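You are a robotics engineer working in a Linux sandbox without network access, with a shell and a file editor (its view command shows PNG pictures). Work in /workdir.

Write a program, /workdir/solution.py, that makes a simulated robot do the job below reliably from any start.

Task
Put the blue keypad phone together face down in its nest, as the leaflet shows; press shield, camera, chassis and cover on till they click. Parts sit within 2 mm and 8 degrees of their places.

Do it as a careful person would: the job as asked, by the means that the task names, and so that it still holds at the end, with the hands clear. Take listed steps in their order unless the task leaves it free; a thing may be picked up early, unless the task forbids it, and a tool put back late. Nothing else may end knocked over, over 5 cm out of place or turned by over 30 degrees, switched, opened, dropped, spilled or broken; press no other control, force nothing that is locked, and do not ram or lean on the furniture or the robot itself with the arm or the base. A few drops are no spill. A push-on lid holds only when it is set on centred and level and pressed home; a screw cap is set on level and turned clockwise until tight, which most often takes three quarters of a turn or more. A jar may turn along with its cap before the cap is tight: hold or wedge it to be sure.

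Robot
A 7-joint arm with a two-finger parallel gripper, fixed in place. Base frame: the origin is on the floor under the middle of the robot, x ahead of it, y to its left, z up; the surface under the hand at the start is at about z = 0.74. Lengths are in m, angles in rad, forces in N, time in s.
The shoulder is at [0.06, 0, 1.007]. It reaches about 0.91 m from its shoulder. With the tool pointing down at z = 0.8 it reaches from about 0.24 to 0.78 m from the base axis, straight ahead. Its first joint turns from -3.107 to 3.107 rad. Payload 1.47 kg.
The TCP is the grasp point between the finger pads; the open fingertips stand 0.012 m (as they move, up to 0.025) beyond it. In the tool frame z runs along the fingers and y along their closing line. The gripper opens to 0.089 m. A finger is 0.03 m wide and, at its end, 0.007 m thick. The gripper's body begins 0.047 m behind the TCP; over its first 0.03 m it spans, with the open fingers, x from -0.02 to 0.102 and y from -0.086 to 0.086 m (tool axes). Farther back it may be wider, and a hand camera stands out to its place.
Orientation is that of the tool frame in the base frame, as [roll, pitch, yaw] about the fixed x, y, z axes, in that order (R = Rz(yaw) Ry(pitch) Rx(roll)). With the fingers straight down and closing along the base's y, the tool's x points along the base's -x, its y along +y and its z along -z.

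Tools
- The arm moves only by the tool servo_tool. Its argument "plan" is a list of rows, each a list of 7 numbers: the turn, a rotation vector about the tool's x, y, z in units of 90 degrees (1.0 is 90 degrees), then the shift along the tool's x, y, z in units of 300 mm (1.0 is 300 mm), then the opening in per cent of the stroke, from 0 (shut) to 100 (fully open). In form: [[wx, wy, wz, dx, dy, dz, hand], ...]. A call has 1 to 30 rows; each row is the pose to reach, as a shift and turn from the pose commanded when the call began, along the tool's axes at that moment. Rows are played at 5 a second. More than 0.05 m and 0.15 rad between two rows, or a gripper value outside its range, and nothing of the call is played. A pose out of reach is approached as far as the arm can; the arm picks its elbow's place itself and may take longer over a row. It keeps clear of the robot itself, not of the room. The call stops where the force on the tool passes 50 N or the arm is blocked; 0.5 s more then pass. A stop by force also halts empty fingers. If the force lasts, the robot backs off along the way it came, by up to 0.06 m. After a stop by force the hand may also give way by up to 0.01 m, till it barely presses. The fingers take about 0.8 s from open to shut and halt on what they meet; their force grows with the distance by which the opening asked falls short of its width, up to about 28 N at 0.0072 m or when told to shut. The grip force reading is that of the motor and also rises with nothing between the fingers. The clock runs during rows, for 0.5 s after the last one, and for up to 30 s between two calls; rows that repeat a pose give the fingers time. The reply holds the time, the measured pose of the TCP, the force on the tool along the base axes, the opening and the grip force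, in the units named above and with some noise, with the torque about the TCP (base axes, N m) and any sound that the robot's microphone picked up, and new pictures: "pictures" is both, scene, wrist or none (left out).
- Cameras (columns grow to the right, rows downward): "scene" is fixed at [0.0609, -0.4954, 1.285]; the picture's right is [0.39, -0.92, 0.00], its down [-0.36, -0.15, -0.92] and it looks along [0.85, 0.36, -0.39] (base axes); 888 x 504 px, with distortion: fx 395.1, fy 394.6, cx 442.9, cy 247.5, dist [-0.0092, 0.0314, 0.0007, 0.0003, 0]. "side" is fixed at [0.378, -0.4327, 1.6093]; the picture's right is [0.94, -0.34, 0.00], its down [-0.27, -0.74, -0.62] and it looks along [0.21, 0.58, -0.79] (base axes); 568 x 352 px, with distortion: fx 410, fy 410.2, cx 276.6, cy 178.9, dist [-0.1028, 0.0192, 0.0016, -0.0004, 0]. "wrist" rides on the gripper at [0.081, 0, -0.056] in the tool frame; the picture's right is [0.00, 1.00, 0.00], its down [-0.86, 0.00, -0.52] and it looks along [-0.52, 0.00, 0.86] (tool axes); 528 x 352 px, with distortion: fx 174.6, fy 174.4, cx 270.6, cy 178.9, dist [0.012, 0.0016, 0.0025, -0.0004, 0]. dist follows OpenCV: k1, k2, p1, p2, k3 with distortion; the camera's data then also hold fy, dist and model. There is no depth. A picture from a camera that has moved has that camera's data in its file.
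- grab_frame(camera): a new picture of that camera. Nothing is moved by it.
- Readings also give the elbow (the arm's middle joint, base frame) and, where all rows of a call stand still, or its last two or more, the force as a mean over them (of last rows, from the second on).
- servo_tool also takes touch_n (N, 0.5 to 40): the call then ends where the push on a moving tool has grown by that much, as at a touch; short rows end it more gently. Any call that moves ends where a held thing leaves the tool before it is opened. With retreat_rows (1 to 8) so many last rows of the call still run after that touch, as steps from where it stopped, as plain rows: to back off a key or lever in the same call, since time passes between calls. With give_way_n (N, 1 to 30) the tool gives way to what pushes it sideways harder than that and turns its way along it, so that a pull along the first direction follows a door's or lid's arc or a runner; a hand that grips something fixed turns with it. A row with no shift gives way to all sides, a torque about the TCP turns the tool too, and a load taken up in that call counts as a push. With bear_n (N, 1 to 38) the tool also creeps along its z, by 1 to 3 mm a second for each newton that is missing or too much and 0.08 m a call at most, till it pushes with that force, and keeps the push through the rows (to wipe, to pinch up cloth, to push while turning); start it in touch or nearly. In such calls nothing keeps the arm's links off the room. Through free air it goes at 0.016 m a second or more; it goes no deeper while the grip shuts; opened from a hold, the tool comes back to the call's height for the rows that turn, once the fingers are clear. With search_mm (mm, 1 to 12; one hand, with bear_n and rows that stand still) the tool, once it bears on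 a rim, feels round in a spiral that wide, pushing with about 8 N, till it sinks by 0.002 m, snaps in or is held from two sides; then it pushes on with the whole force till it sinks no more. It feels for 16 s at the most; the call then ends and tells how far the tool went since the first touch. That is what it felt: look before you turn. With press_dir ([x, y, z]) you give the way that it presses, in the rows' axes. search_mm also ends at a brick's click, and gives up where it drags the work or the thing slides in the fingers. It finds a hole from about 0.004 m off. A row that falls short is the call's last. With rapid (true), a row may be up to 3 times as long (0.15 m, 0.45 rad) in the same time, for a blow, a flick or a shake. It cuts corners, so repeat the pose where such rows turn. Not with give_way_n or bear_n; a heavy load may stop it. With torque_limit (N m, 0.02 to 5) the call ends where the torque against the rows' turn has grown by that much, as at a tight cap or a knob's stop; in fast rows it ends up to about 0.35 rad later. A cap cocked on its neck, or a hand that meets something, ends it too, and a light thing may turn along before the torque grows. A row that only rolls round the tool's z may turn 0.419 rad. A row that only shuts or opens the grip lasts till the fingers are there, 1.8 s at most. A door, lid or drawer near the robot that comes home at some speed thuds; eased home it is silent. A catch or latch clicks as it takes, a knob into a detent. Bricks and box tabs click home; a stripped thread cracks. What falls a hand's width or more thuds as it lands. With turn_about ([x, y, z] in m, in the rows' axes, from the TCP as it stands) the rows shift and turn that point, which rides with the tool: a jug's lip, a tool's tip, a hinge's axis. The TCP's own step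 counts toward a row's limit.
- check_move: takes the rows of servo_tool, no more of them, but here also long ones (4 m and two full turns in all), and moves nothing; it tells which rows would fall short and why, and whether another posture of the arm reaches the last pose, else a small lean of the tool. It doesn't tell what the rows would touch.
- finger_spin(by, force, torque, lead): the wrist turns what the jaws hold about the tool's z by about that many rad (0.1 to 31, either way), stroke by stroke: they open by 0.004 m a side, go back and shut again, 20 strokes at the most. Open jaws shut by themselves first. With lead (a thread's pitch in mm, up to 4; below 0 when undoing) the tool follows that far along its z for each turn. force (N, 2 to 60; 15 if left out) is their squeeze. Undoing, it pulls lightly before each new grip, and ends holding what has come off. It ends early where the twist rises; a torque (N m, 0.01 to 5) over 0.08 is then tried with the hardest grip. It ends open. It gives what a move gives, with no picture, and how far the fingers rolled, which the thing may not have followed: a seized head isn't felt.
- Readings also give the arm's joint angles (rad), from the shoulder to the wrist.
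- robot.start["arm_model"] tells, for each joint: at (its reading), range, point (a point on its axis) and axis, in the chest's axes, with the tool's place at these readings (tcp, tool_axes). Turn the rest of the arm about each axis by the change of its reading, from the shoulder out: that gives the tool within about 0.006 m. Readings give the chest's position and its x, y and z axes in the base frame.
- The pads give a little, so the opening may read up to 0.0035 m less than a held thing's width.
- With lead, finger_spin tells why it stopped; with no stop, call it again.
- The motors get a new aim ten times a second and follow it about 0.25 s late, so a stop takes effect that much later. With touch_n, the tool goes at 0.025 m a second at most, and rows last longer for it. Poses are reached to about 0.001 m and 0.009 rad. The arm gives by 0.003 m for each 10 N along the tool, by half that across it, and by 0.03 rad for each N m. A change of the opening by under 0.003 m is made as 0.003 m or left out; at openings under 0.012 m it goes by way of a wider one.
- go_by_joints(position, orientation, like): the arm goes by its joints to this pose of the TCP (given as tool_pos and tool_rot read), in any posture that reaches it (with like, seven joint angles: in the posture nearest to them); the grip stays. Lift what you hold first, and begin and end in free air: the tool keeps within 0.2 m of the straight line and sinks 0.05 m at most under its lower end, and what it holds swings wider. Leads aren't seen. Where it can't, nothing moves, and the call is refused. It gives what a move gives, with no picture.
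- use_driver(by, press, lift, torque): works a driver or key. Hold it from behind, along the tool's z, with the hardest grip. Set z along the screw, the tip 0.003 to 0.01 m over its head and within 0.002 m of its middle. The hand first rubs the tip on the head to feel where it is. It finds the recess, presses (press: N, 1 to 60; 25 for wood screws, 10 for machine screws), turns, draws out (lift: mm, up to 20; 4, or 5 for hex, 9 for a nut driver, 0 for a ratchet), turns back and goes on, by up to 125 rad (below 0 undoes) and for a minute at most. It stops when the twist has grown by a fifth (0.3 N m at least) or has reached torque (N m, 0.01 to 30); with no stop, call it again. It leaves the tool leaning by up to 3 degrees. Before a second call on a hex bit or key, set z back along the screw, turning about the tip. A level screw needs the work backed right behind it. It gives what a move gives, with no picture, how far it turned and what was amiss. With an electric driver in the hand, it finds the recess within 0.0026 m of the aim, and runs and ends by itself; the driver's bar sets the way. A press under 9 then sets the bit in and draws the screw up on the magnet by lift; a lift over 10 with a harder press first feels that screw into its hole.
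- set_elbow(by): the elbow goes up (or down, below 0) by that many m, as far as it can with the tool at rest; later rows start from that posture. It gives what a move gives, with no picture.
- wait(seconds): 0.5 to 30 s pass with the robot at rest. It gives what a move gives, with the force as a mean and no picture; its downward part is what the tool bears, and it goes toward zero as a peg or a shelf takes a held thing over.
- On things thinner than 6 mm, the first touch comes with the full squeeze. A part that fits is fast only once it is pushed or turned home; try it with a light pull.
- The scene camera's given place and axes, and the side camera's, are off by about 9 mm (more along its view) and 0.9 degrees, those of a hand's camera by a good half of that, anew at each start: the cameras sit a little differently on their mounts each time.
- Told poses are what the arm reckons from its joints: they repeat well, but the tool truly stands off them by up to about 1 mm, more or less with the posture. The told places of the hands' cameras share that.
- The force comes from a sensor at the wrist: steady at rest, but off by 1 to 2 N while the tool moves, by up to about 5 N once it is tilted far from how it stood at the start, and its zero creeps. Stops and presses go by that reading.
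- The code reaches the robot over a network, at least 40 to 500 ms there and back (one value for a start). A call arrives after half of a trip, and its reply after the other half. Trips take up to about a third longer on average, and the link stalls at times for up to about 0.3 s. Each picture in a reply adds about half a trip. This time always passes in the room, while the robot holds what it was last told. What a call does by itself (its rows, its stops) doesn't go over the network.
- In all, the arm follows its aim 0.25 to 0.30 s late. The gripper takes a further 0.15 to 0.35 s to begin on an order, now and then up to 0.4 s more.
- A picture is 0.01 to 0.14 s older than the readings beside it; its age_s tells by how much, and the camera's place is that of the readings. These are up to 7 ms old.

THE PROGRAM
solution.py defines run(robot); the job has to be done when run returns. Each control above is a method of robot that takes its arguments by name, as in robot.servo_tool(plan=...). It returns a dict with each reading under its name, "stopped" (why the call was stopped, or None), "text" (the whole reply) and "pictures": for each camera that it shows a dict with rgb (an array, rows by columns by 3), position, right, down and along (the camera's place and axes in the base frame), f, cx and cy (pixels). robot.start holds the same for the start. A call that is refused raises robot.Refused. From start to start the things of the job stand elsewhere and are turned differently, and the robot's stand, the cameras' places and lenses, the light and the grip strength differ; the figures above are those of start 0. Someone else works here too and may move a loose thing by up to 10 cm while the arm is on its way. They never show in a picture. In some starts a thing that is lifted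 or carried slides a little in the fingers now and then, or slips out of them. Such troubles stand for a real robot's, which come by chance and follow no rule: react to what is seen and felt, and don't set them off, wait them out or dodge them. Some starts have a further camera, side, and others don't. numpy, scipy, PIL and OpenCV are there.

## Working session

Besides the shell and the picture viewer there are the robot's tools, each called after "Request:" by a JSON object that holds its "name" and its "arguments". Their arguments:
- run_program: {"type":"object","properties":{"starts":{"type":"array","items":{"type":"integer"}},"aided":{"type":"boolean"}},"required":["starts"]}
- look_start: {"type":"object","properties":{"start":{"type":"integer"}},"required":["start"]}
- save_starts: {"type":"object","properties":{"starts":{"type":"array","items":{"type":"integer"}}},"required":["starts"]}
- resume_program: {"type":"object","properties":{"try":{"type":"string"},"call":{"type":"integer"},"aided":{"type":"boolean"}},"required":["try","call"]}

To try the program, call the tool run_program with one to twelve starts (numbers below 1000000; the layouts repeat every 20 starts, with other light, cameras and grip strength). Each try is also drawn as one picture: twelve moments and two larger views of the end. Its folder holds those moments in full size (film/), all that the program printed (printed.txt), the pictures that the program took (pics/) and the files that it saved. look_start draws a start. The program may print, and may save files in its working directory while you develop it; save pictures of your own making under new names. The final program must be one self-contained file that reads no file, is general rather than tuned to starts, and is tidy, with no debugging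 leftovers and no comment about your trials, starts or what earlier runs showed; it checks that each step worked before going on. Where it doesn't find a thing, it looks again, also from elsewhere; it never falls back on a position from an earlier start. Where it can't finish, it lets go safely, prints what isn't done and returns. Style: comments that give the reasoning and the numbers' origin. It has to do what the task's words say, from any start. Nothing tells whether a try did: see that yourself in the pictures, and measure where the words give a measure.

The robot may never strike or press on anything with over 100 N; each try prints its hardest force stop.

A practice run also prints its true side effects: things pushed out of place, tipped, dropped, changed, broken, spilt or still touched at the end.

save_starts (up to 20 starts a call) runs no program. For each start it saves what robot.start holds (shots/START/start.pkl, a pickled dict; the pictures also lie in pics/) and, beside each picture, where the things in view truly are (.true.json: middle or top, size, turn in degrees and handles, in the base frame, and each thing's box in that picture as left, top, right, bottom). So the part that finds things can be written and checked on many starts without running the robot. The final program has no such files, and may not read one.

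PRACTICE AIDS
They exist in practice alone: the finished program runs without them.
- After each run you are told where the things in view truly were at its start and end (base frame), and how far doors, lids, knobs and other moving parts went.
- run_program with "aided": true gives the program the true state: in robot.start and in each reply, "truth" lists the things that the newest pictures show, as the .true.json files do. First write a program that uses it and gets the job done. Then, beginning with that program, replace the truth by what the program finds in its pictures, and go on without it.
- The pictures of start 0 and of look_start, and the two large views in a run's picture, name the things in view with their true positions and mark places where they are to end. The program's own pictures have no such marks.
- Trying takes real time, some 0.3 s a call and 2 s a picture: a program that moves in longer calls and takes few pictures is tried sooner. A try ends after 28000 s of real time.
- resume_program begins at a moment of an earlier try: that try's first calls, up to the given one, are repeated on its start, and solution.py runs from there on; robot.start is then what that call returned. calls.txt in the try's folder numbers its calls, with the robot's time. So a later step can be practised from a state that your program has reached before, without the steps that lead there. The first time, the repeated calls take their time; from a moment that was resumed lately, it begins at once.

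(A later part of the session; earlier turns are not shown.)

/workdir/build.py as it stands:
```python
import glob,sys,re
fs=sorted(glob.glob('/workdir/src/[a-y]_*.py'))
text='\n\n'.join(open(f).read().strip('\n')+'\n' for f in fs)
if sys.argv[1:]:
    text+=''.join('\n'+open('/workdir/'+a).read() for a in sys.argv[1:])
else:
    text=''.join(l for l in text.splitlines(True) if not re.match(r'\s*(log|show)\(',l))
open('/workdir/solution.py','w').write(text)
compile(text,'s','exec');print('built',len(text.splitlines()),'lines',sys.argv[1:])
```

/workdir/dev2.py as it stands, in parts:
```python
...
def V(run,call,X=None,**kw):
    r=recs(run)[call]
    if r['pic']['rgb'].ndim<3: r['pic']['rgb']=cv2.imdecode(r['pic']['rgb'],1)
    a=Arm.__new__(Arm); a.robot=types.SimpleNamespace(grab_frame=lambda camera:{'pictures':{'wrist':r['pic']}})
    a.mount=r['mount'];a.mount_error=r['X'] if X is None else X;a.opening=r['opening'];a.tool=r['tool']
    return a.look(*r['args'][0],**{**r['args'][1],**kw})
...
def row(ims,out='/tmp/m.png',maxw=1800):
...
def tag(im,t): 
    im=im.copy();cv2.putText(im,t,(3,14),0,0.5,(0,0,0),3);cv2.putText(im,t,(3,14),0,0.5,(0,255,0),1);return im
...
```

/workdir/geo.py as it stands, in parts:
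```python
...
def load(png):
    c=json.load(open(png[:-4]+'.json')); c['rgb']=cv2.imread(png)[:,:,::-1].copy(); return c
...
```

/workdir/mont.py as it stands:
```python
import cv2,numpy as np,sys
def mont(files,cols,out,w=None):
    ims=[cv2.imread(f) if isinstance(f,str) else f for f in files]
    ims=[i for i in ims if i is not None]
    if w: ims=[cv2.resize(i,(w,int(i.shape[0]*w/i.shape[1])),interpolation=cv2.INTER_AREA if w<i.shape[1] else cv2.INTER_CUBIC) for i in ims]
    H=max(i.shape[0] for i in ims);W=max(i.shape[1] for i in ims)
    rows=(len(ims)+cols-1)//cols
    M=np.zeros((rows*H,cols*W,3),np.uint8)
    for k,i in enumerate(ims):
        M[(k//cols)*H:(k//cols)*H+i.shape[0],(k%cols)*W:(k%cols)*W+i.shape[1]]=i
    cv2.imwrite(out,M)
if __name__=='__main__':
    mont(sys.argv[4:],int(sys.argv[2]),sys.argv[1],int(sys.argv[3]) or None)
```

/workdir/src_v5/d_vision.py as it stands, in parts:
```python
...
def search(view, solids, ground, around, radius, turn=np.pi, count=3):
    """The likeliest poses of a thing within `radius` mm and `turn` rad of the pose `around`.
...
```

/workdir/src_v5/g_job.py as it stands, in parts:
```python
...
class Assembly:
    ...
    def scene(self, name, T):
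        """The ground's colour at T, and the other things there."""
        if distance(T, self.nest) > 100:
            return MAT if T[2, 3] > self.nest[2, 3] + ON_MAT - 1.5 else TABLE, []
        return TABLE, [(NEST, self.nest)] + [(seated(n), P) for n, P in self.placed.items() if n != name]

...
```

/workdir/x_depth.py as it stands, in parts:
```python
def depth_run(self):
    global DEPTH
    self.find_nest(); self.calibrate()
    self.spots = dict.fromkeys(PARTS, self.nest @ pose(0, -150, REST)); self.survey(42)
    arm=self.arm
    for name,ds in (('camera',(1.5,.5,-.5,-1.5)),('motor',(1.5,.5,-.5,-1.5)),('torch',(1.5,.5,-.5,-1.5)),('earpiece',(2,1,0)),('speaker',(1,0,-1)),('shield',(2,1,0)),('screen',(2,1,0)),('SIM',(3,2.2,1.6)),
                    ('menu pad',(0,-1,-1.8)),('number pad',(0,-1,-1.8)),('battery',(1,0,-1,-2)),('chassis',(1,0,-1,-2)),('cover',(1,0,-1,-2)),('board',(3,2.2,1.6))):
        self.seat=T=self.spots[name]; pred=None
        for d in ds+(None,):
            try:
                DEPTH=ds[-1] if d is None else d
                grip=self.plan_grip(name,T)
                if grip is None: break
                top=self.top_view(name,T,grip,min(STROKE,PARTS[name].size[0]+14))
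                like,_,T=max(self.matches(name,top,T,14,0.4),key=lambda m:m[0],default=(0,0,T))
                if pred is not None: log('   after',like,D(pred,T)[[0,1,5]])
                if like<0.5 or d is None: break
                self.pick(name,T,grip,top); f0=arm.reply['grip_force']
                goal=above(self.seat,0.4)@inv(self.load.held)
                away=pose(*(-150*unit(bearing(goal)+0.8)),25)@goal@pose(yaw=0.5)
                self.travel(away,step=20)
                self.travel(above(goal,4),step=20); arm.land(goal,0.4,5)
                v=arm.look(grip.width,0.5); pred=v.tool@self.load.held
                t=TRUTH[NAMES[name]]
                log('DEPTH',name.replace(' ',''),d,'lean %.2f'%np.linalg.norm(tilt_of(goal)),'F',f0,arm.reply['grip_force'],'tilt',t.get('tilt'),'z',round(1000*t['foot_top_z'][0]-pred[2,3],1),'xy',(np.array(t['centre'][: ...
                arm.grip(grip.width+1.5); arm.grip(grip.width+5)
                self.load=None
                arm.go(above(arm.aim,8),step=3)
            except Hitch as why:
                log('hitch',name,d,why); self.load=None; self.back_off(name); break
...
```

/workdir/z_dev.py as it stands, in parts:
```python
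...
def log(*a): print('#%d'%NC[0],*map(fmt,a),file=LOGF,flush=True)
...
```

```bash
cd /workdir && python - <<'E'
import glob,re
for f in sorted(glob.glob('runs/027*/log.txt')):
    print(f);cur=None;out=''
    for l in open(f):
        m=re.search(r'DEPTH (\S+) (\S+) lean (\S+) F (\S+) (\S+) tilt (\S+) z (\S+) xy \[(.*)\]',l)
        if m:
            if m[1]!=cur: print(out);out='%-9s L%s'%(m[1],m[3]);cur=m[1]
            xy=max(abs(float(x)) for x in m[8].split())
            out+=' |d%s F%.0f>%.0f t%s z%.0f xy%.0f'%(float(m[2]),float(m[4]),float(m[5]),m[6],float(m[7]),xy)
        m=re.search(r'after (\S+) \[(.*)\]',l)
        if m: out+=' a%.1f'%max(abs(float(x)) for x in m[2].split()[:2])
        if 'hitch' in l: out+=' <<'+' '.join(l.split()[2:])[:58]+'>>'
    print(out)
E
```

```text
runs/027_start36/log.txt

camera    L0.00 |d1.5 F19>15 t0 z-0 xy1 a0.6 |d0.5 F19>19 t1 z0 xy2 a0.3 |d-0.5 F20>19 t0 z-0 xy2 a0.3 |d-1.5 F20>19 t0 z-0 xy1 a0.2
motor     L0.00 |d1.5 F19>19 t0 z-0 xy1 a0.1 |d0.5 F19>19 t0 z0 xy0 a0.2 |d-0.5 F19>19 t0 z-0 xy1 a0.7 <<motor -1.50 the motor is not gripped as it should be>>
torch     L0.01 |d1.5 F21>22 t0 z-0 xy1 a0.8 |d0.5 F22>22 t0 z-1 xy0 a0.5 |d-0.5 F22>22 t0 z-1 xy0 a0.4 |d-1.5 F22>22 t0 z1 xy0 a0.5
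earpiece  L0.00 |d2.0 F17>18 t0 z-1 xy1 a0.1 |d1.0 F18>18 t0 z0 xy1 a0.1 |d0.0 F18>17 t0 z-0 xy1 a0.3
speaker   L0.00 |d1.0 F18>18 t0 z-1 xy2 a0.7 |d0.0 F18>18 t0 z-0 xy1 a0.4 |d-1.0 F18>18 t0 z0 xy1 a0.3
shield    L0.00 |d2.0 F18>18 t0 z0 xy1 a0.1 |d1.0 F18>19 t0 z0 xy1 a0.4 |d0.0 F19>18 t0 z-0 xy2 a0.4
screen    L0.00 |d2.0 F18>18 t0 z-0 xy1 a0.2 <<screen 1 stopped in row 9: the held thing left the tool; t>>
SIM       L0.00 |d3.0 F18>18 t0 z-0 xy1 a0.6 <<SIM 2.20 stopped in row 9: the held thing left the tool; t>>
menupad   L0.00 |d0.0 F13>14 t1 z-0 xy1 a0.1 |d-1.0 F13>13 t0 z-0 xy1 a0.1 |d-1.8 F13>14 t0 z-1 xy1 a0.2
numberpad L0.00 |d0.0 F13>13 t0 z0 xy1 a0.2 |d-1.0 F13>13 t0 z-1 xy1 a0.5 <<number pad -1.80 the number pad is not gripped as it shoul>>
battery   L0.25 |d1.0 F19>19 t1 z-1 xy1 a0.5 |d0.0 F19>19 t0 z-0 xy2 a0.3 |d-1.0 F19>18 t0 z-0 xy2 a0.2 |d-2.0 F18>16 t1 z-1 xy1 a0.3
chassis   L0.00 |d1.0 F18>18 t0 z-1 xy1 a0.2 <<chassis 0 stopped in row 8: the held thing left the tool; >>
board     L0.00 |d3.0 F18>18 t0 z-0 xy1 a0.6 |d2.2 F18>18 t0 z-1 xy2 a0.7 |d1.6 F18>18 t0 z-1 xy1 a0.4
runs/027_start39/log.txt

camera    L0.00 |d1.5 F20>20 t0 z-0 xy1 a0.5 |d0.5 F19>19 t0 z-0 xy1 a0.3 |d-0.5 F19>19 t0 z-0 xy0 a0.6 |d-1.5 F20>19 t0 z-1 xy1 a0.2
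motor     L0.00 |d1.5 F19>16 t0 z-0 xy1 a0.3 |d0.5 F20>19 t0 z-0 xy1 a0.3 |d-0.5 F20>19 t0 z-1 xy0 a0.2 <<motor -1.50 the motor is not gripped as it should be>>
torch     L0.00 |d1.5 F22>22 t0 z-0 xy0 a0.4 |d0.5 F22>22 t0 z-0 xy0 a0.3 |d-0.5 F22>22 t1 z-0 xy0 a0.4 |d-1.5 F22>22 t0 z-0 xy1 a0.4
earpiece  L0.00 |d2.0 F18>18 t0 z-0 xy1 a0.8 |d1.0 F17>17 t0 z-1 xy1 a0.6 |d0.0 F18>18 t0 z-1 xy1 a0.2
speaker   L0.00 |d1.0 F18>18 t0 z-1 xy0 a0.6 |d0.0 F19>15 t0 z-0 xy1 a0.3 <<speaker -1 stopped in row 8: the held thing left the tool;>>
shield    L0.00 |d2.0 F18>19 t1 z-0 xy0 a0.8 |d1.0 F18>19 t0 z-0 xy0 a0.9 |d0.0 F19>19 t0 z-0 xy1 a0.9
screen    L0.00 |d2.0 F19>19 t0 z-0 xy0 a0.7 |d1.0 F18>19 t0 z-0 xy1 a0.6 |d0.0 F18>18 t0 z-0 xy1 a0.9
SIM       L0.00 |d3.0 F19>18 t0 z-0 xy1 a1.0 |d2.2 F18>15 t0 z-1 xy1 a0.7 |d1.6 F18>19 t0 z-0 xy1 a0.6
menupad   L0.00 |d0.0 F8>8 t1 z-0 xy1 a0.2 |d-1.0 F8>8 t1 z-0 xy1 a0.2 |d-1.8 F8>0 t27 z-6 xy7 a9.5 <<number pad 0 stopped in row 9: the held thing left the too>>
battery   L0.00 |d1.0 F18>18 t0 z-1 xy1 a0.7 |d0.0 F18>19 t0 z0 xy1 a0.8 |d-1.0 F18>19 t0 z-0 xy1 a0.4 |d-2.0 F18>18 t0 z-1 xy1 a0.5
chassis   L0.00 |d1.0 F18>18 t0 z-0 xy1 a0.5 |d0.0 F19>19 t0 z-0 xy0 a0.3 |d-1.0 F18>18 t1 z-0 xy1 a0.7 |d-2.0 F18>18 t0 z-0 xy1 a0.4
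cover     L0.45 |d1.0 F18>18 t1 z-1 xy0 a0.8 |d0.0 F19>19 t1 z-1 xy1 a0.2 |d-1.0 F18>18 t0 z-1 xy1 a0.3 |d-2.0 F19>18 t0 z-0 xy1 a0.2
board     L0.00 |d3.0 F18>18 t0 z-0 xy0 a0.1 <<board 2.20 stopped in row 11: the held thing left the tool>>
runs/027_start63/log.txt

camera    L0.00 |d1.5 F20>15 t0 z-0 xy0 a0.8 |d0.5 F19>19 t0 z0 xy1 a0.7 |d-0.5 F20>19 t0 z0 xy1 a0.7 |d-1.5 F20>20 t0 z-0 xy1 a0.5
motor     L0.00 |d1.5 F19>19 t1 z0 xy0 a0.2 |d0.5 F20>19 t0 z0 xy1 a0.3 |d-0.5 F19>19 t0 z0 xy0 a0.1 |d-1.5 F18>18 t0 z-0 xy1 a0.1
torch     L0.00 |d1.5 F22>22 t0 z0 xy0 a0.3 |d0.5 F23>23 t0 z-1 xy0 a0.1 <<torch -0.50 stopped in row 4: the held thing left the tool>>
earpiece  L0.00 |d2.0 F18>17 t0 z1 xy0 a0.2 |d1.0 F17>18 t0 z0 xy1 a0.8 |d0.0 F18>17 t0 z0 xy1 a0.3
speaker   L0.00 |d1.0 F19>18 t0 z-0 xy0 a0.2 |d0.0 F18>19 t0 z-0 xy0 a0.7 |d-1.0 F18>16 t0 z0 xy1 a0.2
shield    L0.00 |d2.0 F18>18 t0 z-0 xy0 a0.6 |d1.0 F18>19 t0 z1 xy0 a0.2 |d0.0 F19>19 t0 z0 xy0 a0.2
screen    L0.00 |d2.0 F18>18 t0 z0 xy1 a1.1 |d1.0 F18>19 t0 z0 xy0 a0.3 |d0.0 F18>18 t0 z-0 xy0 a0.5
SIM       L0.00 |d3.0 F18>18 t2 z-0 xy0 a0.4 |d2.2 F18>18 t0 z0 xy1 a0.6 |d1.6 F18>18 t0 z0 xy0 a0.2
menupad   L0.00 |d0.0 F8>9 t1 z0 xy0 a0.4 |d-1.0 F8>8 t0 z0 xy0 a0.3 |d-1.8 F8>8 t1 z0 xy0 a0.4
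numberpad L0.00 |d0.0 F7>7 t0 z-0 xy0 a0.2 |d-1.0 F8>8 t1 z0 xy1 a0.4 <<number pad -1.80 the number pad is not gripped as it shoul>>
battery   L0.00 |d1.0 F18>18 t0 z0 xy0 a0.4 |d0.0 F18>18 t0 z-0 xy1 a0.3 |d-1.0 F19>15 t0 z-0 xy1 a0.1 |d-2.0 F19>18 t0 z-0 xy1 a0.4
chassis   L0.00 |d1.0 F18>18 t0 z1 xy1 a0.6 |d0.0 F18>18 t0 z1 xy1 a0.4 |d-1.0 F19>18 t0 z0 xy1 a0.4 |d-2.0 F19>19 t0 z-0 xy0 a0.3
cover     L0.35 |d1.0 F18>16 t0 z1 xy1 a2.6 |d0.0 F18>18 t0 z-0 xy1 a0.2 |d-1.0 F18>18 t0 z0 xy1 a0.2 |d-2.0 F18>19 t0 z-0 xy0 a0.2
board     L0.00 |d3.0 F18>17 t0 z0 xy0 a0.2 |d2.2 F18>18 t0 z0 xy1 a0.6 |d1.6 F18>18 t0 z0 xy1 a0.4
```

```bash
cd /workdir; python - <<'E'
import glob,re
for f in sorted(glob.glob('runs/01[89]*/log.txt')+glob.glob('runs/02[01]*/log.txt')):
    out=[];n=0
    for l in open(f):
        m=re.search(r'INSTALL (.*) t=',l)
        if m: name=m[1]
        m=re.search(r'gripped (\S+) (\S+)',l)
        if m: F=float(m[2])
        if 'before release' in l:
            n+=1;G=float(l.split()[-1])
            if abs(G-F)>1.8: out.append('%s %.0f>%.0f'%(name,F,G))
        if 'STOP' in l and 'left' in l: out.append('SLIP '+name)
    print(f[5:16],n,out)
E
```

```text
Traceback (most recent call last):
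  File "<stdin>", line 10, in <module>
ValueError: could not convert string to float: '-90.33°]'
```

```bash
cd /workdir && python - <<'E'
import glob,re
for f in sorted(glob.glob('runs/019*/log.txt')+glob.glob('runs/02[01]*/log.txt')):
    out=[];n=0
    for l in open(f):
        m=re.search(r'INSTALL (.*) t=',l)
        if m: name=m[1]
        m=re.search(r'gripped (\S+) (\S+)',l)
        if m: F=float(m[2])
        if 'before release' in l and l.split()[-1][-1]!=']':
            n+=1;G=float(l.split()[-1])
            if abs(G-F)>1.8: out.append('%s %.0f>%.0f'%(name,F,G))
        if 'STOP' in l and 'left' in l: out.append('SLIP '+name)
    print(f[5:16],n,out)
E
```

```text
019_start36 0 []
019_start39 0 []
020_start40 15 ['camera 19>15', 'shield 18>15']
020_start41 15 []
020_start45 15 []
020_start46 15 []
020_start47 15 []
020_start48 15 []
020_start49 15 []
020_start50 15 []
021_start62 15 []
021_start63 15 ['board 18>15', 'SLIP cover', 'cover 18>15']
021_start64 15 []
021_start71 15 []
021_start72 15 ['screen 19>16', 'chassis 18>15']
021_start73 15 []
021_start74 15 []
021_start75 15 []
021_start77 15 []
021_start78 7 []
```

```bash
cd /workdir && cat > dp.py <<'E'
import glob,re,sys
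for f in sorted(glob.glob('runs/%s*/log.txt'%sys.argv[1])):
    n=0;out=[]
    for l in open(f):
        m=re.search(r'DEPTH (\S+) (\S+) lean (\S+) F (\S+) (\S+) tilt (\S+) z (\S+) xy \[(.*)\]',l)
        if m:
            n+=1;xy=max(abs(float(x)) for x in m[8].split())
            if abs(float(m[4])-float(m[5]))>1.8 or abs(float(m[7]))>1.5 or xy>2.2 or int(m[6])>2: out.append('%s d%s F%.0f>%.0f t%s z%.1f xy%.1f'%(m[1],m[2],float(m[4]),float(m[5]),m[6],float(m[7]),xy))
        if 'hitch' in l: out.append('<<'+' '.join(l.split()[2:])[:50]+'>>')
    print(f,n,*out,sep=' | ')
E
sed -i 's/        self.seat=T=self.spots\[name\]; pred=None/        self.seat=T=self.spots[name]; pred=None; ds=(4,4,4,4)/' x_depth.py && python build.py z_dev.py x_depth.py
```

```text
built 1363 lines ['z_dev.py', 'x_depth.py']
```

Request:
{"name": "run_program", "arguments": {"starts": [36,39,63,72], "aided": true}}

```text
start 36: the program ran to its end; ended at 1866 s after 950 calls; force stops 0; side effects: none; picture: runs/028_start36/film.png
truly, at the start (base frame, m): blue front shell middle [0.307, 0.593, 0.756], turned -40.0 degrees; white number pad middle [0.597, 0.351, 0.755], turned -59.0 degrees; green menu pad middle [0.433, 0.334, 0.755], turned -59.0 degrees; long green board middle [0.173, 0.707, 0.754], turned -40.0 degrees; small screen module middle [0.559, 0.415, 0.754], turned -59.0 degrees; black earpiece middle [0.494, 0.374, 0.754], turned -59.0 degrees; white torch module middle [0.549, 0.283, 0.755], turned -59.0 degrees; coin motor middle [0.575, 0.238, 0.755], turned -59.0 degrees; ringer speaker middle [0.472, 0.269, 0.755], turned -59.0 degrees; yellow sim card middle [0.509, 0.208, 0.753], turned -59.0 degrees; small grey battery middle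 [0.387, 0.7, 0.756], turned -40.0 degrees; steel board shield middle [0.637, 0.285, 0.755], turned -59.0 degrees; square camera middle [0.521, 0.328, 0.755], turned -59.0 degrees; rear chassis middle [0.24, 0.65, 0.757], turned -40.0 degrees; blue battery cover middle [0.288, 0.784, 0.756], turned 50.0 degrees; housing rest middle [0.275, 0.692, 0.746], turned -40.0 degrees
truly, at the end (base frame, m): blue front shell middle [0.307, 0.593, 0.756], turned -40.0 degrees; white number pad middle [0.597, 0.351, 0.755], turned -59.0 degrees; green menu pad middle [0.433, 0.334, 0.755], turned -59.0 degrees; long green board middle [0.172, 0.707, 0.754], turned -40.0 degrees; small screen module middle [0.559, 0.415, 0.754], turned -59.0 degrees; black earpiece middle [0.494, 0.374, 0.754], turned -59.0 degrees; white torch module middle [0.548, 0.284, 0.755], turned -58.0 degrees; ringer speaker middle [0.472, 0.269, 0.755], turned -59.0 degrees; yellow sim card middle [0.509, 0.208, 0.753], turned -59.0 degrees; small grey battery middle [0.387, 0.7, 0.756], turned -40.0 degrees; steel board shield middle [0.637, 0.285, 0.755], turned -59.0 degrees; square camera middle [0.521, 0.328, 0.755], turned -58.0 degrees; rear chassis middle [0.24, 0.651, 0.757], turned -40.0 degrees; blue battery cover middle [0.288, 0.784, 0.756], turned 50.0 degrees; housing rest middle [0.275, 0.692, 0.746], turned -40.0 degrees

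start 39: the program ran to its end; ended at 1898 s after 1032 calls; force stops 0; side effects: none; picture: runs/028_start39/film.png
truly, at the start (base frame, m): blue front shell middle [0.265, 0.547, 0.756], turned -61.0 degrees; white number pad middle [0.621, 0.41, 0.755], turned -45.0 degrees; green menu pad middle [0.466, 0.353, 0.755], turned -45.0 degrees; long green board middle [0.179, 0.7, 0.754], turned -61.0 degrees; small screen module middle [0.568, 0.463, 0.754], turned -45.0 degrees; black earpiece middle [0.515, 0.407, 0.754], turned -45.0 degrees; white torch module middle [0.59, 0.332, 0.755], turned -45.0 degrees; coin motor middle [0.627, 0.296, 0.755], turned -45.0 degrees; ringer speaker middle [0.519, 0.3, 0.755], turned -45.0 degrees; yellow sim card middle [0.57, 0.25, 0.753], turned -45.0 degrees; small grey battery middle [0.377, 0.619, 0.756], turned -61.0 degrees; steel board shield middle [0.676, 0.356, 0.755], turned -45.0 degrees; square camera middle [0.552, 0.37, 0.755], turned -45.0 degrees; rear chassis middle [0.222, 0.623, 0.757], turned -61.0 degrees; blue battery cover middle [0.313, 0.732, 0.756], turned 29.0 degrees; housing rest middle [0.27, 0.65, 0.746], turned -61.0 degrees
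truly, at the end (base frame, m): blue front shell middle [0.265, 0.547, 0.756], turned -61.0 degrees; white number pad middle [0.621, 0.41, 0.755], turned -45.0 degrees; green menu pad middle [0.466, 0.354, 0.755], turned -44.0 degrees; long green board middle [0.179, 0.7, 0.754], turned -60.0 degrees; small screen module middle [0.568, 0.463, 0.754], turned -45.0 degrees; black earpiece middle [0.515, 0.407, 0.754], turned -44.0 degrees; white torch module middle [0.591, 0.333, 0.755], turned -45.0 degrees; coin motor middle [0.627, 0.296, 0.755], turned -45.0 degrees; ringer speaker middle [0.518, 0.301, 0.755], turned -45.0 degrees; yellow sim card middle [0.57, 0.25, 0.753], turned -45.0 degrees; small grey battery middle [0.377, 0.619, 0.756], turned -60.0 degrees; steel board shield middle [0.676, 0.356, 0.755], turned -45.0 degrees; square camera middle [0.553, 0.37, 0.755], turned -44.0 degrees; rear chassis middle [0.222, 0.623, 0.757], turned -60.0 degrees; blue battery cover middle [0.313, 0.732, 0.756], turned 30.0 degrees; housing rest middle [0.27, 0.65, 0.746], turned -61.0 degrees

start 63: the program ran to its end; ended at 2057 s after 1092 calls; force stops 0; side effects: none; picture: runs/028_start63/film.png
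truly, at the start (base frame, m): blue front shell middle [0.583, 0.22, 0.756], turned -90.0 degrees; white number pad middle [0.729, -0.087, 0.755], turned -77.0 degrees; green menu pad middle [0.567, -0.053, 0.755], turned -77.0 degrees; long green board middle [0.583, 0.396, 0.754], turned -90.0 degrees; small screen module middle [0.712, -0.014, 0.754], turned -77.0 degrees; black earpiece middle [0.637, -0.033, 0.754], turned -77.0 degrees; white torch module middle [0.661, -0.136, 0.755], turned -77.0 degrees; coin motor middle [0.673, -0.187, 0.755], turned -77.0 degrees; ringer speaker middle [0.584, -0.126, 0.755], turned -77.0 degrees; yellow sim card middle [0.6, -0.196, 0.753], turned -77.0 degrees; small grey battery middle [0.716, 0.228, 0.756], turned -90.0 degrees; steel board shield middle [0.746, -0.162, 0.755], turned -77.0 degrees; square camera middle [0.649, -0.085, 0.755], turned -77.0 degrees; rear chassis middle [0.583, 0.308, 0.757], turned -90.0 degrees; blue battery cover middle [0.716, 0.358, 0.756], turned 0.0 degrees; module rest middle [0.66, -0.108, 0.746], turned -77.0 degrees
truly, at the end (base frame, m): blue front shell middle [0.581, 0.217, 0.756], turned -89.0 degrees; white number pad middle [0.729, -0.086, 0.755], turned -76.0 degrees; green menu pad middle [0.567, -0.052, 0.755], turned -77.0 degrees; long green board middle [0.583, 0.396, 0.754], turned -90.0 degrees; small screen module middle [0.712, -0.014, 0.754], turned -77.0 degrees; black earpiece middle [0.637, -0.033, 0.754], turned -78.0 degrees; white torch module middle [0.661, -0.137, 0.755], turned -76.0 degrees; coin motor middle [0.673, -0.187, 0.755], turned -77.0 degrees; ringer speaker middle [0.584, -0.126, 0.755], turned -77.0 degrees; yellow sim card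 middle [0.6, -0.196, 0.753], turned -76.0 degrees; small grey battery middle [0.715, 0.227, 0.756], turned -89.0 degrees; steel board shield middle [0.747, -0.161, 0.755], turned -77.0 degrees; square camera middle [0.649, -0.085, 0.755], turned -77.0 degrees; rear chassis middle [0.581, 0.305, 0.757], turned -89.0 degrees; blue battery cover middle [0.715, 0.359, 0.756], turned 0.0 degrees; housing rest middle [0.635, 0.306, 0.746], turned -89.0 degrees

start 72: the program ran to its end; ended at 1705 s after 966 calls; force stops 0; side effects: none; picture: runs/028_start72/film.png
truly, at the start (base frame, m): blue front shell middle [0.233, 0.596, 0.756], turned -37.0 degrees; white number pad middle [0.595, 0.397, 0.755], turned -63.0 degrees; green menu pad middle [0.43, 0.39, 0.755], turned -63.0 degrees; long green board middle [0.094, 0.703, 0.754], turned -37.0 degrees; small screen module middle [0.56, 0.464, 0.754], turned -63.0 degrees; black earpiece middle [0.493, 0.427, 0.754], turned -63.0 degrees; white torch module middle [0.542, 0.333, 0.755], turned -63.0 degrees; coin motor middle [0.566, 0.287, 0.755], turned -63.0 degrees; ringer speaker middle [0.464, 0.324, 0.755], turned -63.0 degrees; yellow sim card middle [0.497, 0.26, 0.753], turned -63.0 degrees; small grey battery middle [0.308, 0.706, 0.756], turned -37.0 degrees; steel board shield middle [0.63, 0.329, 0.755], turned -63.0 degrees; square camera middle [0.517, 0.38, 0.755], turned -63.0 degrees; rear chassis middle [0.163, 0.649, 0.757], turned -37.0 degrees; blue battery cover middle [0.205, 0.785, 0.756], turned 53.0 degrees; module rest middle [0.533, 0.36, 0.746], turned -63.0 degrees
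truly, at the end (base frame, m): blue front shell middle [0.233, 0.596, 0.756], turned -37.0 degrees; white number pad middle [0.595, 0.397, 0.755], turned -62.0 degrees; green menu pad middle [0.429, 0.39, 0.755], turned -63.0 degrees; long green board middle [0.093, 0.703, 0.754], turned -37.0 degrees; small screen module middle [0.56, 0.464, 0.754], turned -62.0 degrees; black earpiece middle [0.493, 0.426, 0.754], turned -63.0 degrees; white torch module middle [0.542, 0.332, 0.755], turned -61.0 degrees; coin motor middle [0.566, 0.286, 0.755], turned -62.0 degrees; ringer speaker middle [0.464, 0.324, 0.755], turned -62.0 degrees; yellow sim card middle [0.497, 0.26, 0.753], turned -63.0 degrees; small grey battery middle [0.308, 0.706, 0.756], turned -37.0 degrees; steel board shield middle [0.631, 0.329, 0.755], turned -62.0 degrees; square camera middle [0.517, 0.379, 0.755], turned -63.0 degrees; rear chassis middle [0.164, 0.649, 0.757], turned -37.0 degrees; blue battery cover middle [0.205, 0.785, 0.756], turned 53.0 degrees; housing rest middle [0.197, 0.693, 0.746], turned -37.0 degrees
```

```bash
cd /workdir && python dp.py 028
```

```text
runs/028_start36/log.txt | 52 | chassis d4 F18>16 t0 z-0.9 xy0.1
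runs/028_start39/log.txt | 56 | shield d4 F18>15 t0 z-1.0 xy0.3 | battery d4 F18>18 t0 z-1.6 xy0.9
runs/028_start63/log.txt | 56 | camera d4 F20>15 t1 z0.1 xy0.3 | motor d4 F20>15 t0 z0.8 xy0.4 | motor d4 F20>17 t0 z0.3 xy0.2 | cover d4 F19>17 t0 z1.8 xy0.2 | cover d4 F18>16 t0 z-0.0 xy1.8
runs/028_start72/log.txt | 52 | camera d4 F19>19 t0 z-1.7 xy0.8 | earpiece d4 F18>18 t0 z-1.9 xy0.6 | earpiece d4 F18>15 t0 z-0.7 xy0.5 | shield d4 F18>15 t0 z-0.2 xy1.0
```

```bash
cd /workdir; ls v pics | head -60; python - <<'E'
import cv2,glob,json
for s in (0,2,3,13,14):
    f=glob.glob(f'/workdir/shots/{s}/pics/*scene.true.json')
    if f:
        d=json.load(open(f[0]));d=d if isinstance(d,list) else d.get('things',d)
        print(s,[t for t in d if 'leaf' in t['name']])
E
```

```text
pics:

v:
a.png
b.png
c.png
scenes.png
sides.png
wrists.png
0 []
2 []
3 []
13 []
14 []
```

```bash
cd /workdir && python - <<'E'
from dev2 import *
ims=[]
for r in ('021_start62','021_start73','021_start74'):
    v=V(r,3)
    ims.append(cv2.resize(np.clip(v.rgb,0,255).astype(np.uint8)[:,:,::-1],None,fx=1.1,fy=1.1,interpolation=cv2.INTER_CUBIC))
im=cv2.imread('start0/pics/000_scene.png');ims.append(im)
row(ims)
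E
grep -il leaflet *.py | head; ls runs/00[1-4]*/ | head -40
```

```text
e1.py
solution.py
runs/002_start1/:
pics

runs/003_start8/:
calls.txt
film.png
printed.txt
shots.pkl
solution.py

runs/004_start8/:
calls.txt
film.png
printed.txt
shots.pkl
solution.py
```

View /tmp/m.png

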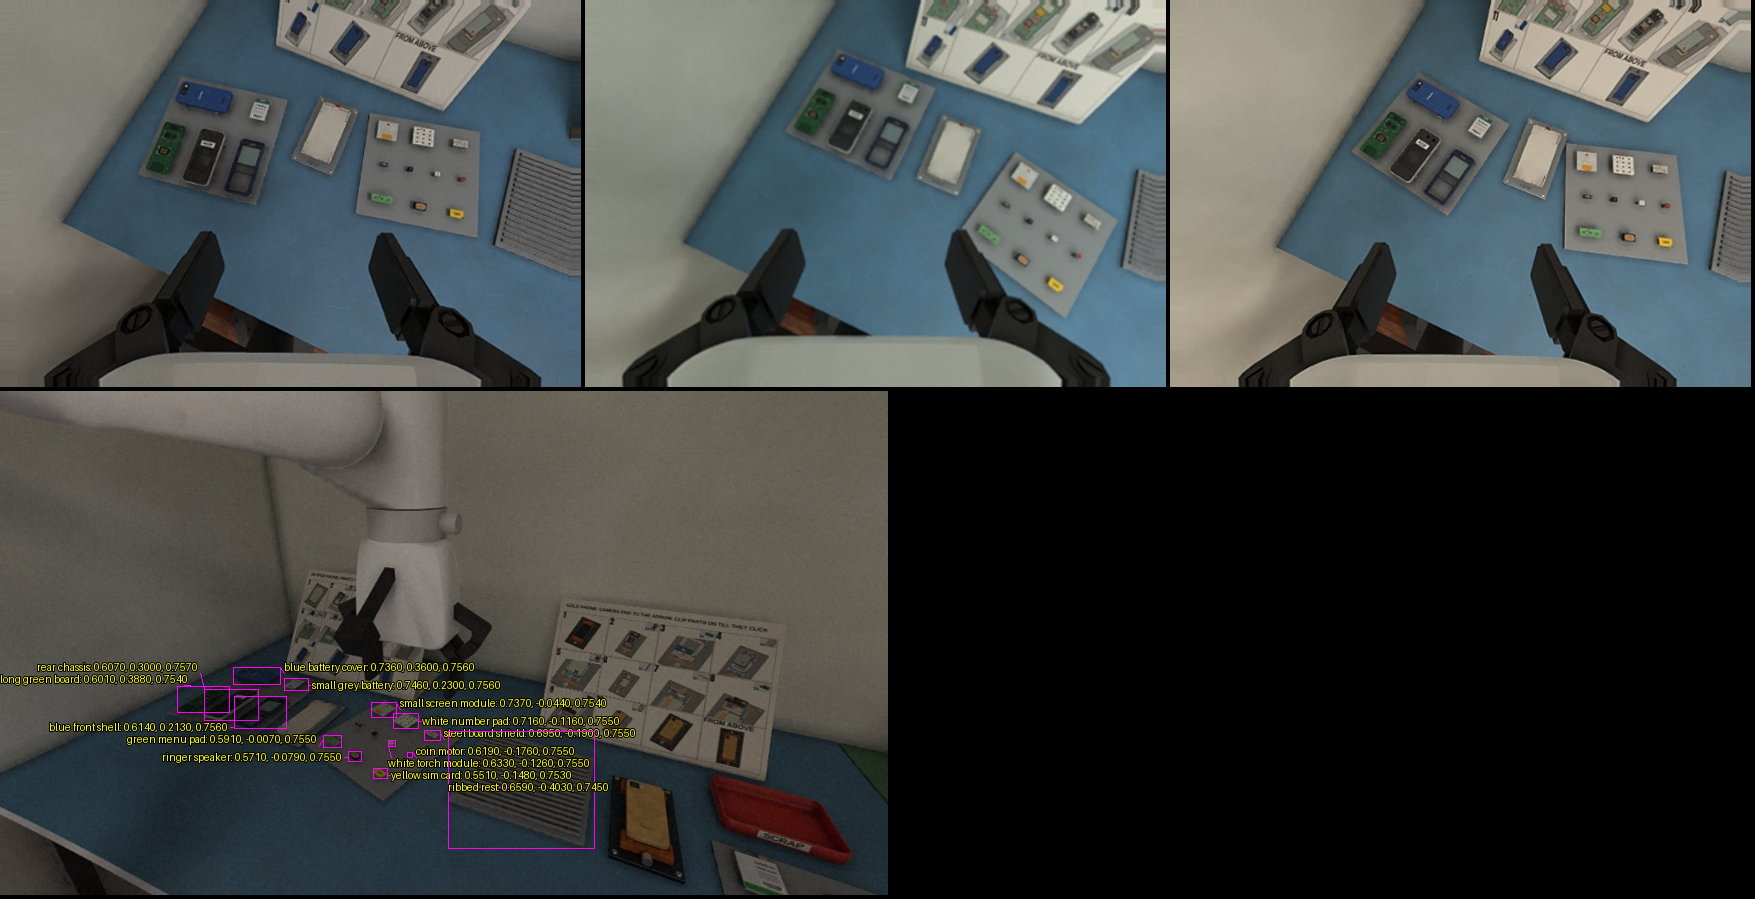

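```bash
cd /workdir && grep -n -i -B2 -A6 leaflet e1.py | head -30; python - <<'E'
import pickle,glob,numpy as np,cv2
from dev2 import row,tag
ims=[]
for f in sorted(glob.glob('runs/00*/shots.pkl')):
    d=pickle.load(open(f,'rb'));print(f,type(d),len(d), list(d)[:30] if isinstance(d,dict) else [type(x) for x in d[:2]])
E
```

```text
54-            spots['motor'][:3, :3] = spots.get('torch', self.nest)[:3, :3]
55-        self.spots.update(spots)
56:        # The leaflet stands at least 70 mm behind the last row of parts.
57-        self.back = max([self.back] + [(inv(self.nest) @ T)[1, 3] + 70 for T in spots.values()])
58-        return views
59-
60-    def strays(self, name, views):
61-        """The three likeliest places of a part that has left its rest, turned any way."""
62-        others = {n: T for n, T in self.spots.items() if n not in self.placed}
runs/003_start8/shots.pkl <class 'list'> 7 [<class 'dict'>, <class 'dict'>]
runs/004_start8/shots.pkl <class 'list'> 39 [<class 'dict'>, <class 'dict'>]
runs/005_start8/shots.pkl <class 'list'> 9 [<class 'dict'>, <class 'dict'>]
runs/007_start14/shots.pkl <class 'list'> 61 [<class 'dict'>, <class 'dict'>]
```

```bash
cd /workdir && python - <<'E'
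import pickle,glob,numpy as np,cv2
from dev2 import row,tag
ims=[]
for f in ('003_start8','005_start8'):
    d=pickle.load(open(f'runs/{f}/shots.pkl','rb'));print(list(d[0]))
    for k,s in enumerate(d):
        p=s.get('pictures',s); p=p.get('wrist',p); p=p.get('pic',p)
        if 'rgb' in p: ims.append(tag(cv2.resize(p['rgb'][:,:,::-1],None,fx=.5,fy=.5),f'{f[:3]} {k}'))
row(ims,maxw=1400)
E
```

```text
['tag', 'pic', 'p', 'R', 'truth', 'opening']
['tag', 'pic', 'p', 'R', 'truth', 'opening']
```

View /tmp/m.png

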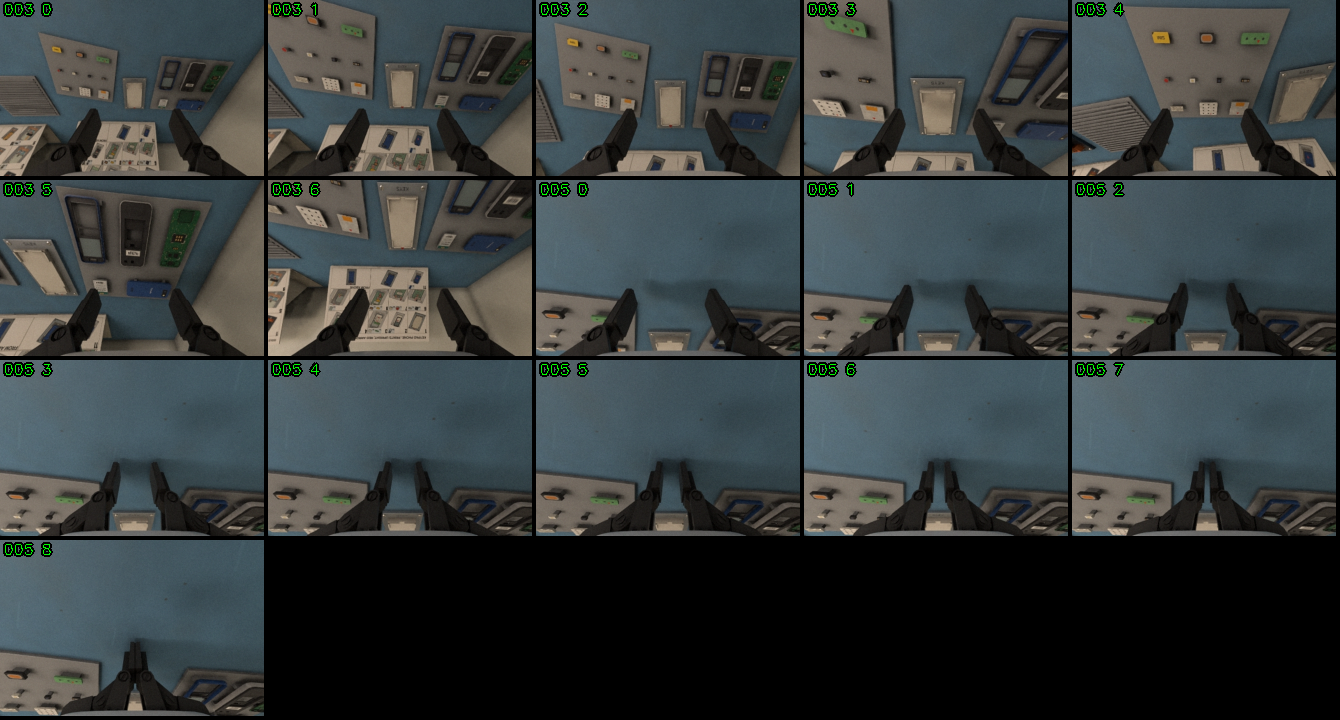

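```bash
cd /workdir && python - <<'E'
import pickle,glob,numpy as np,cv2
from dev2 import row,tag
d=pickle.load(open('runs/004_start8/shots.pkl','rb'));print([s['tag'] for s in d])
ims=[cv2.resize(s['pic']['rgb'][::-1,::-1,::-1],None,fx=1.65,fy=1.65,interpolation=cv2.INTER_CUBIC) for s in d if 'leaf' in str(s['tag'])][:4]
if ims: row(ims)
E
```

```text
['leaf00', 'leaf01', 'leaf02', 'leaf03', 'leaf04', 'leaf14', 'leaf13', 'leaf12', 'leaf11', 'leaf10', 'leaf20', 'leaf21', 'leaf22', 'leaf23', 'leaf24', 'nest-0.04', 'nest0', 'nest0.04', 'blue front shell-0.04', 'blue front shell0', 'blue front shell0.04', 'rear chassis-0.04', 'rear chassis0', 'rear chassis0.04', 'long green board-0.04', 'long green board0', 'long green board0.04', 'blue battery cover0', 'small grey battery0', 'small screen module', 'white number pad', 'steel board shield', 'coin motor', 'white torch module', 'square camera', 'black earpiece', 'green menu pad', 'ringer speaker', 'yellow sim card']
```

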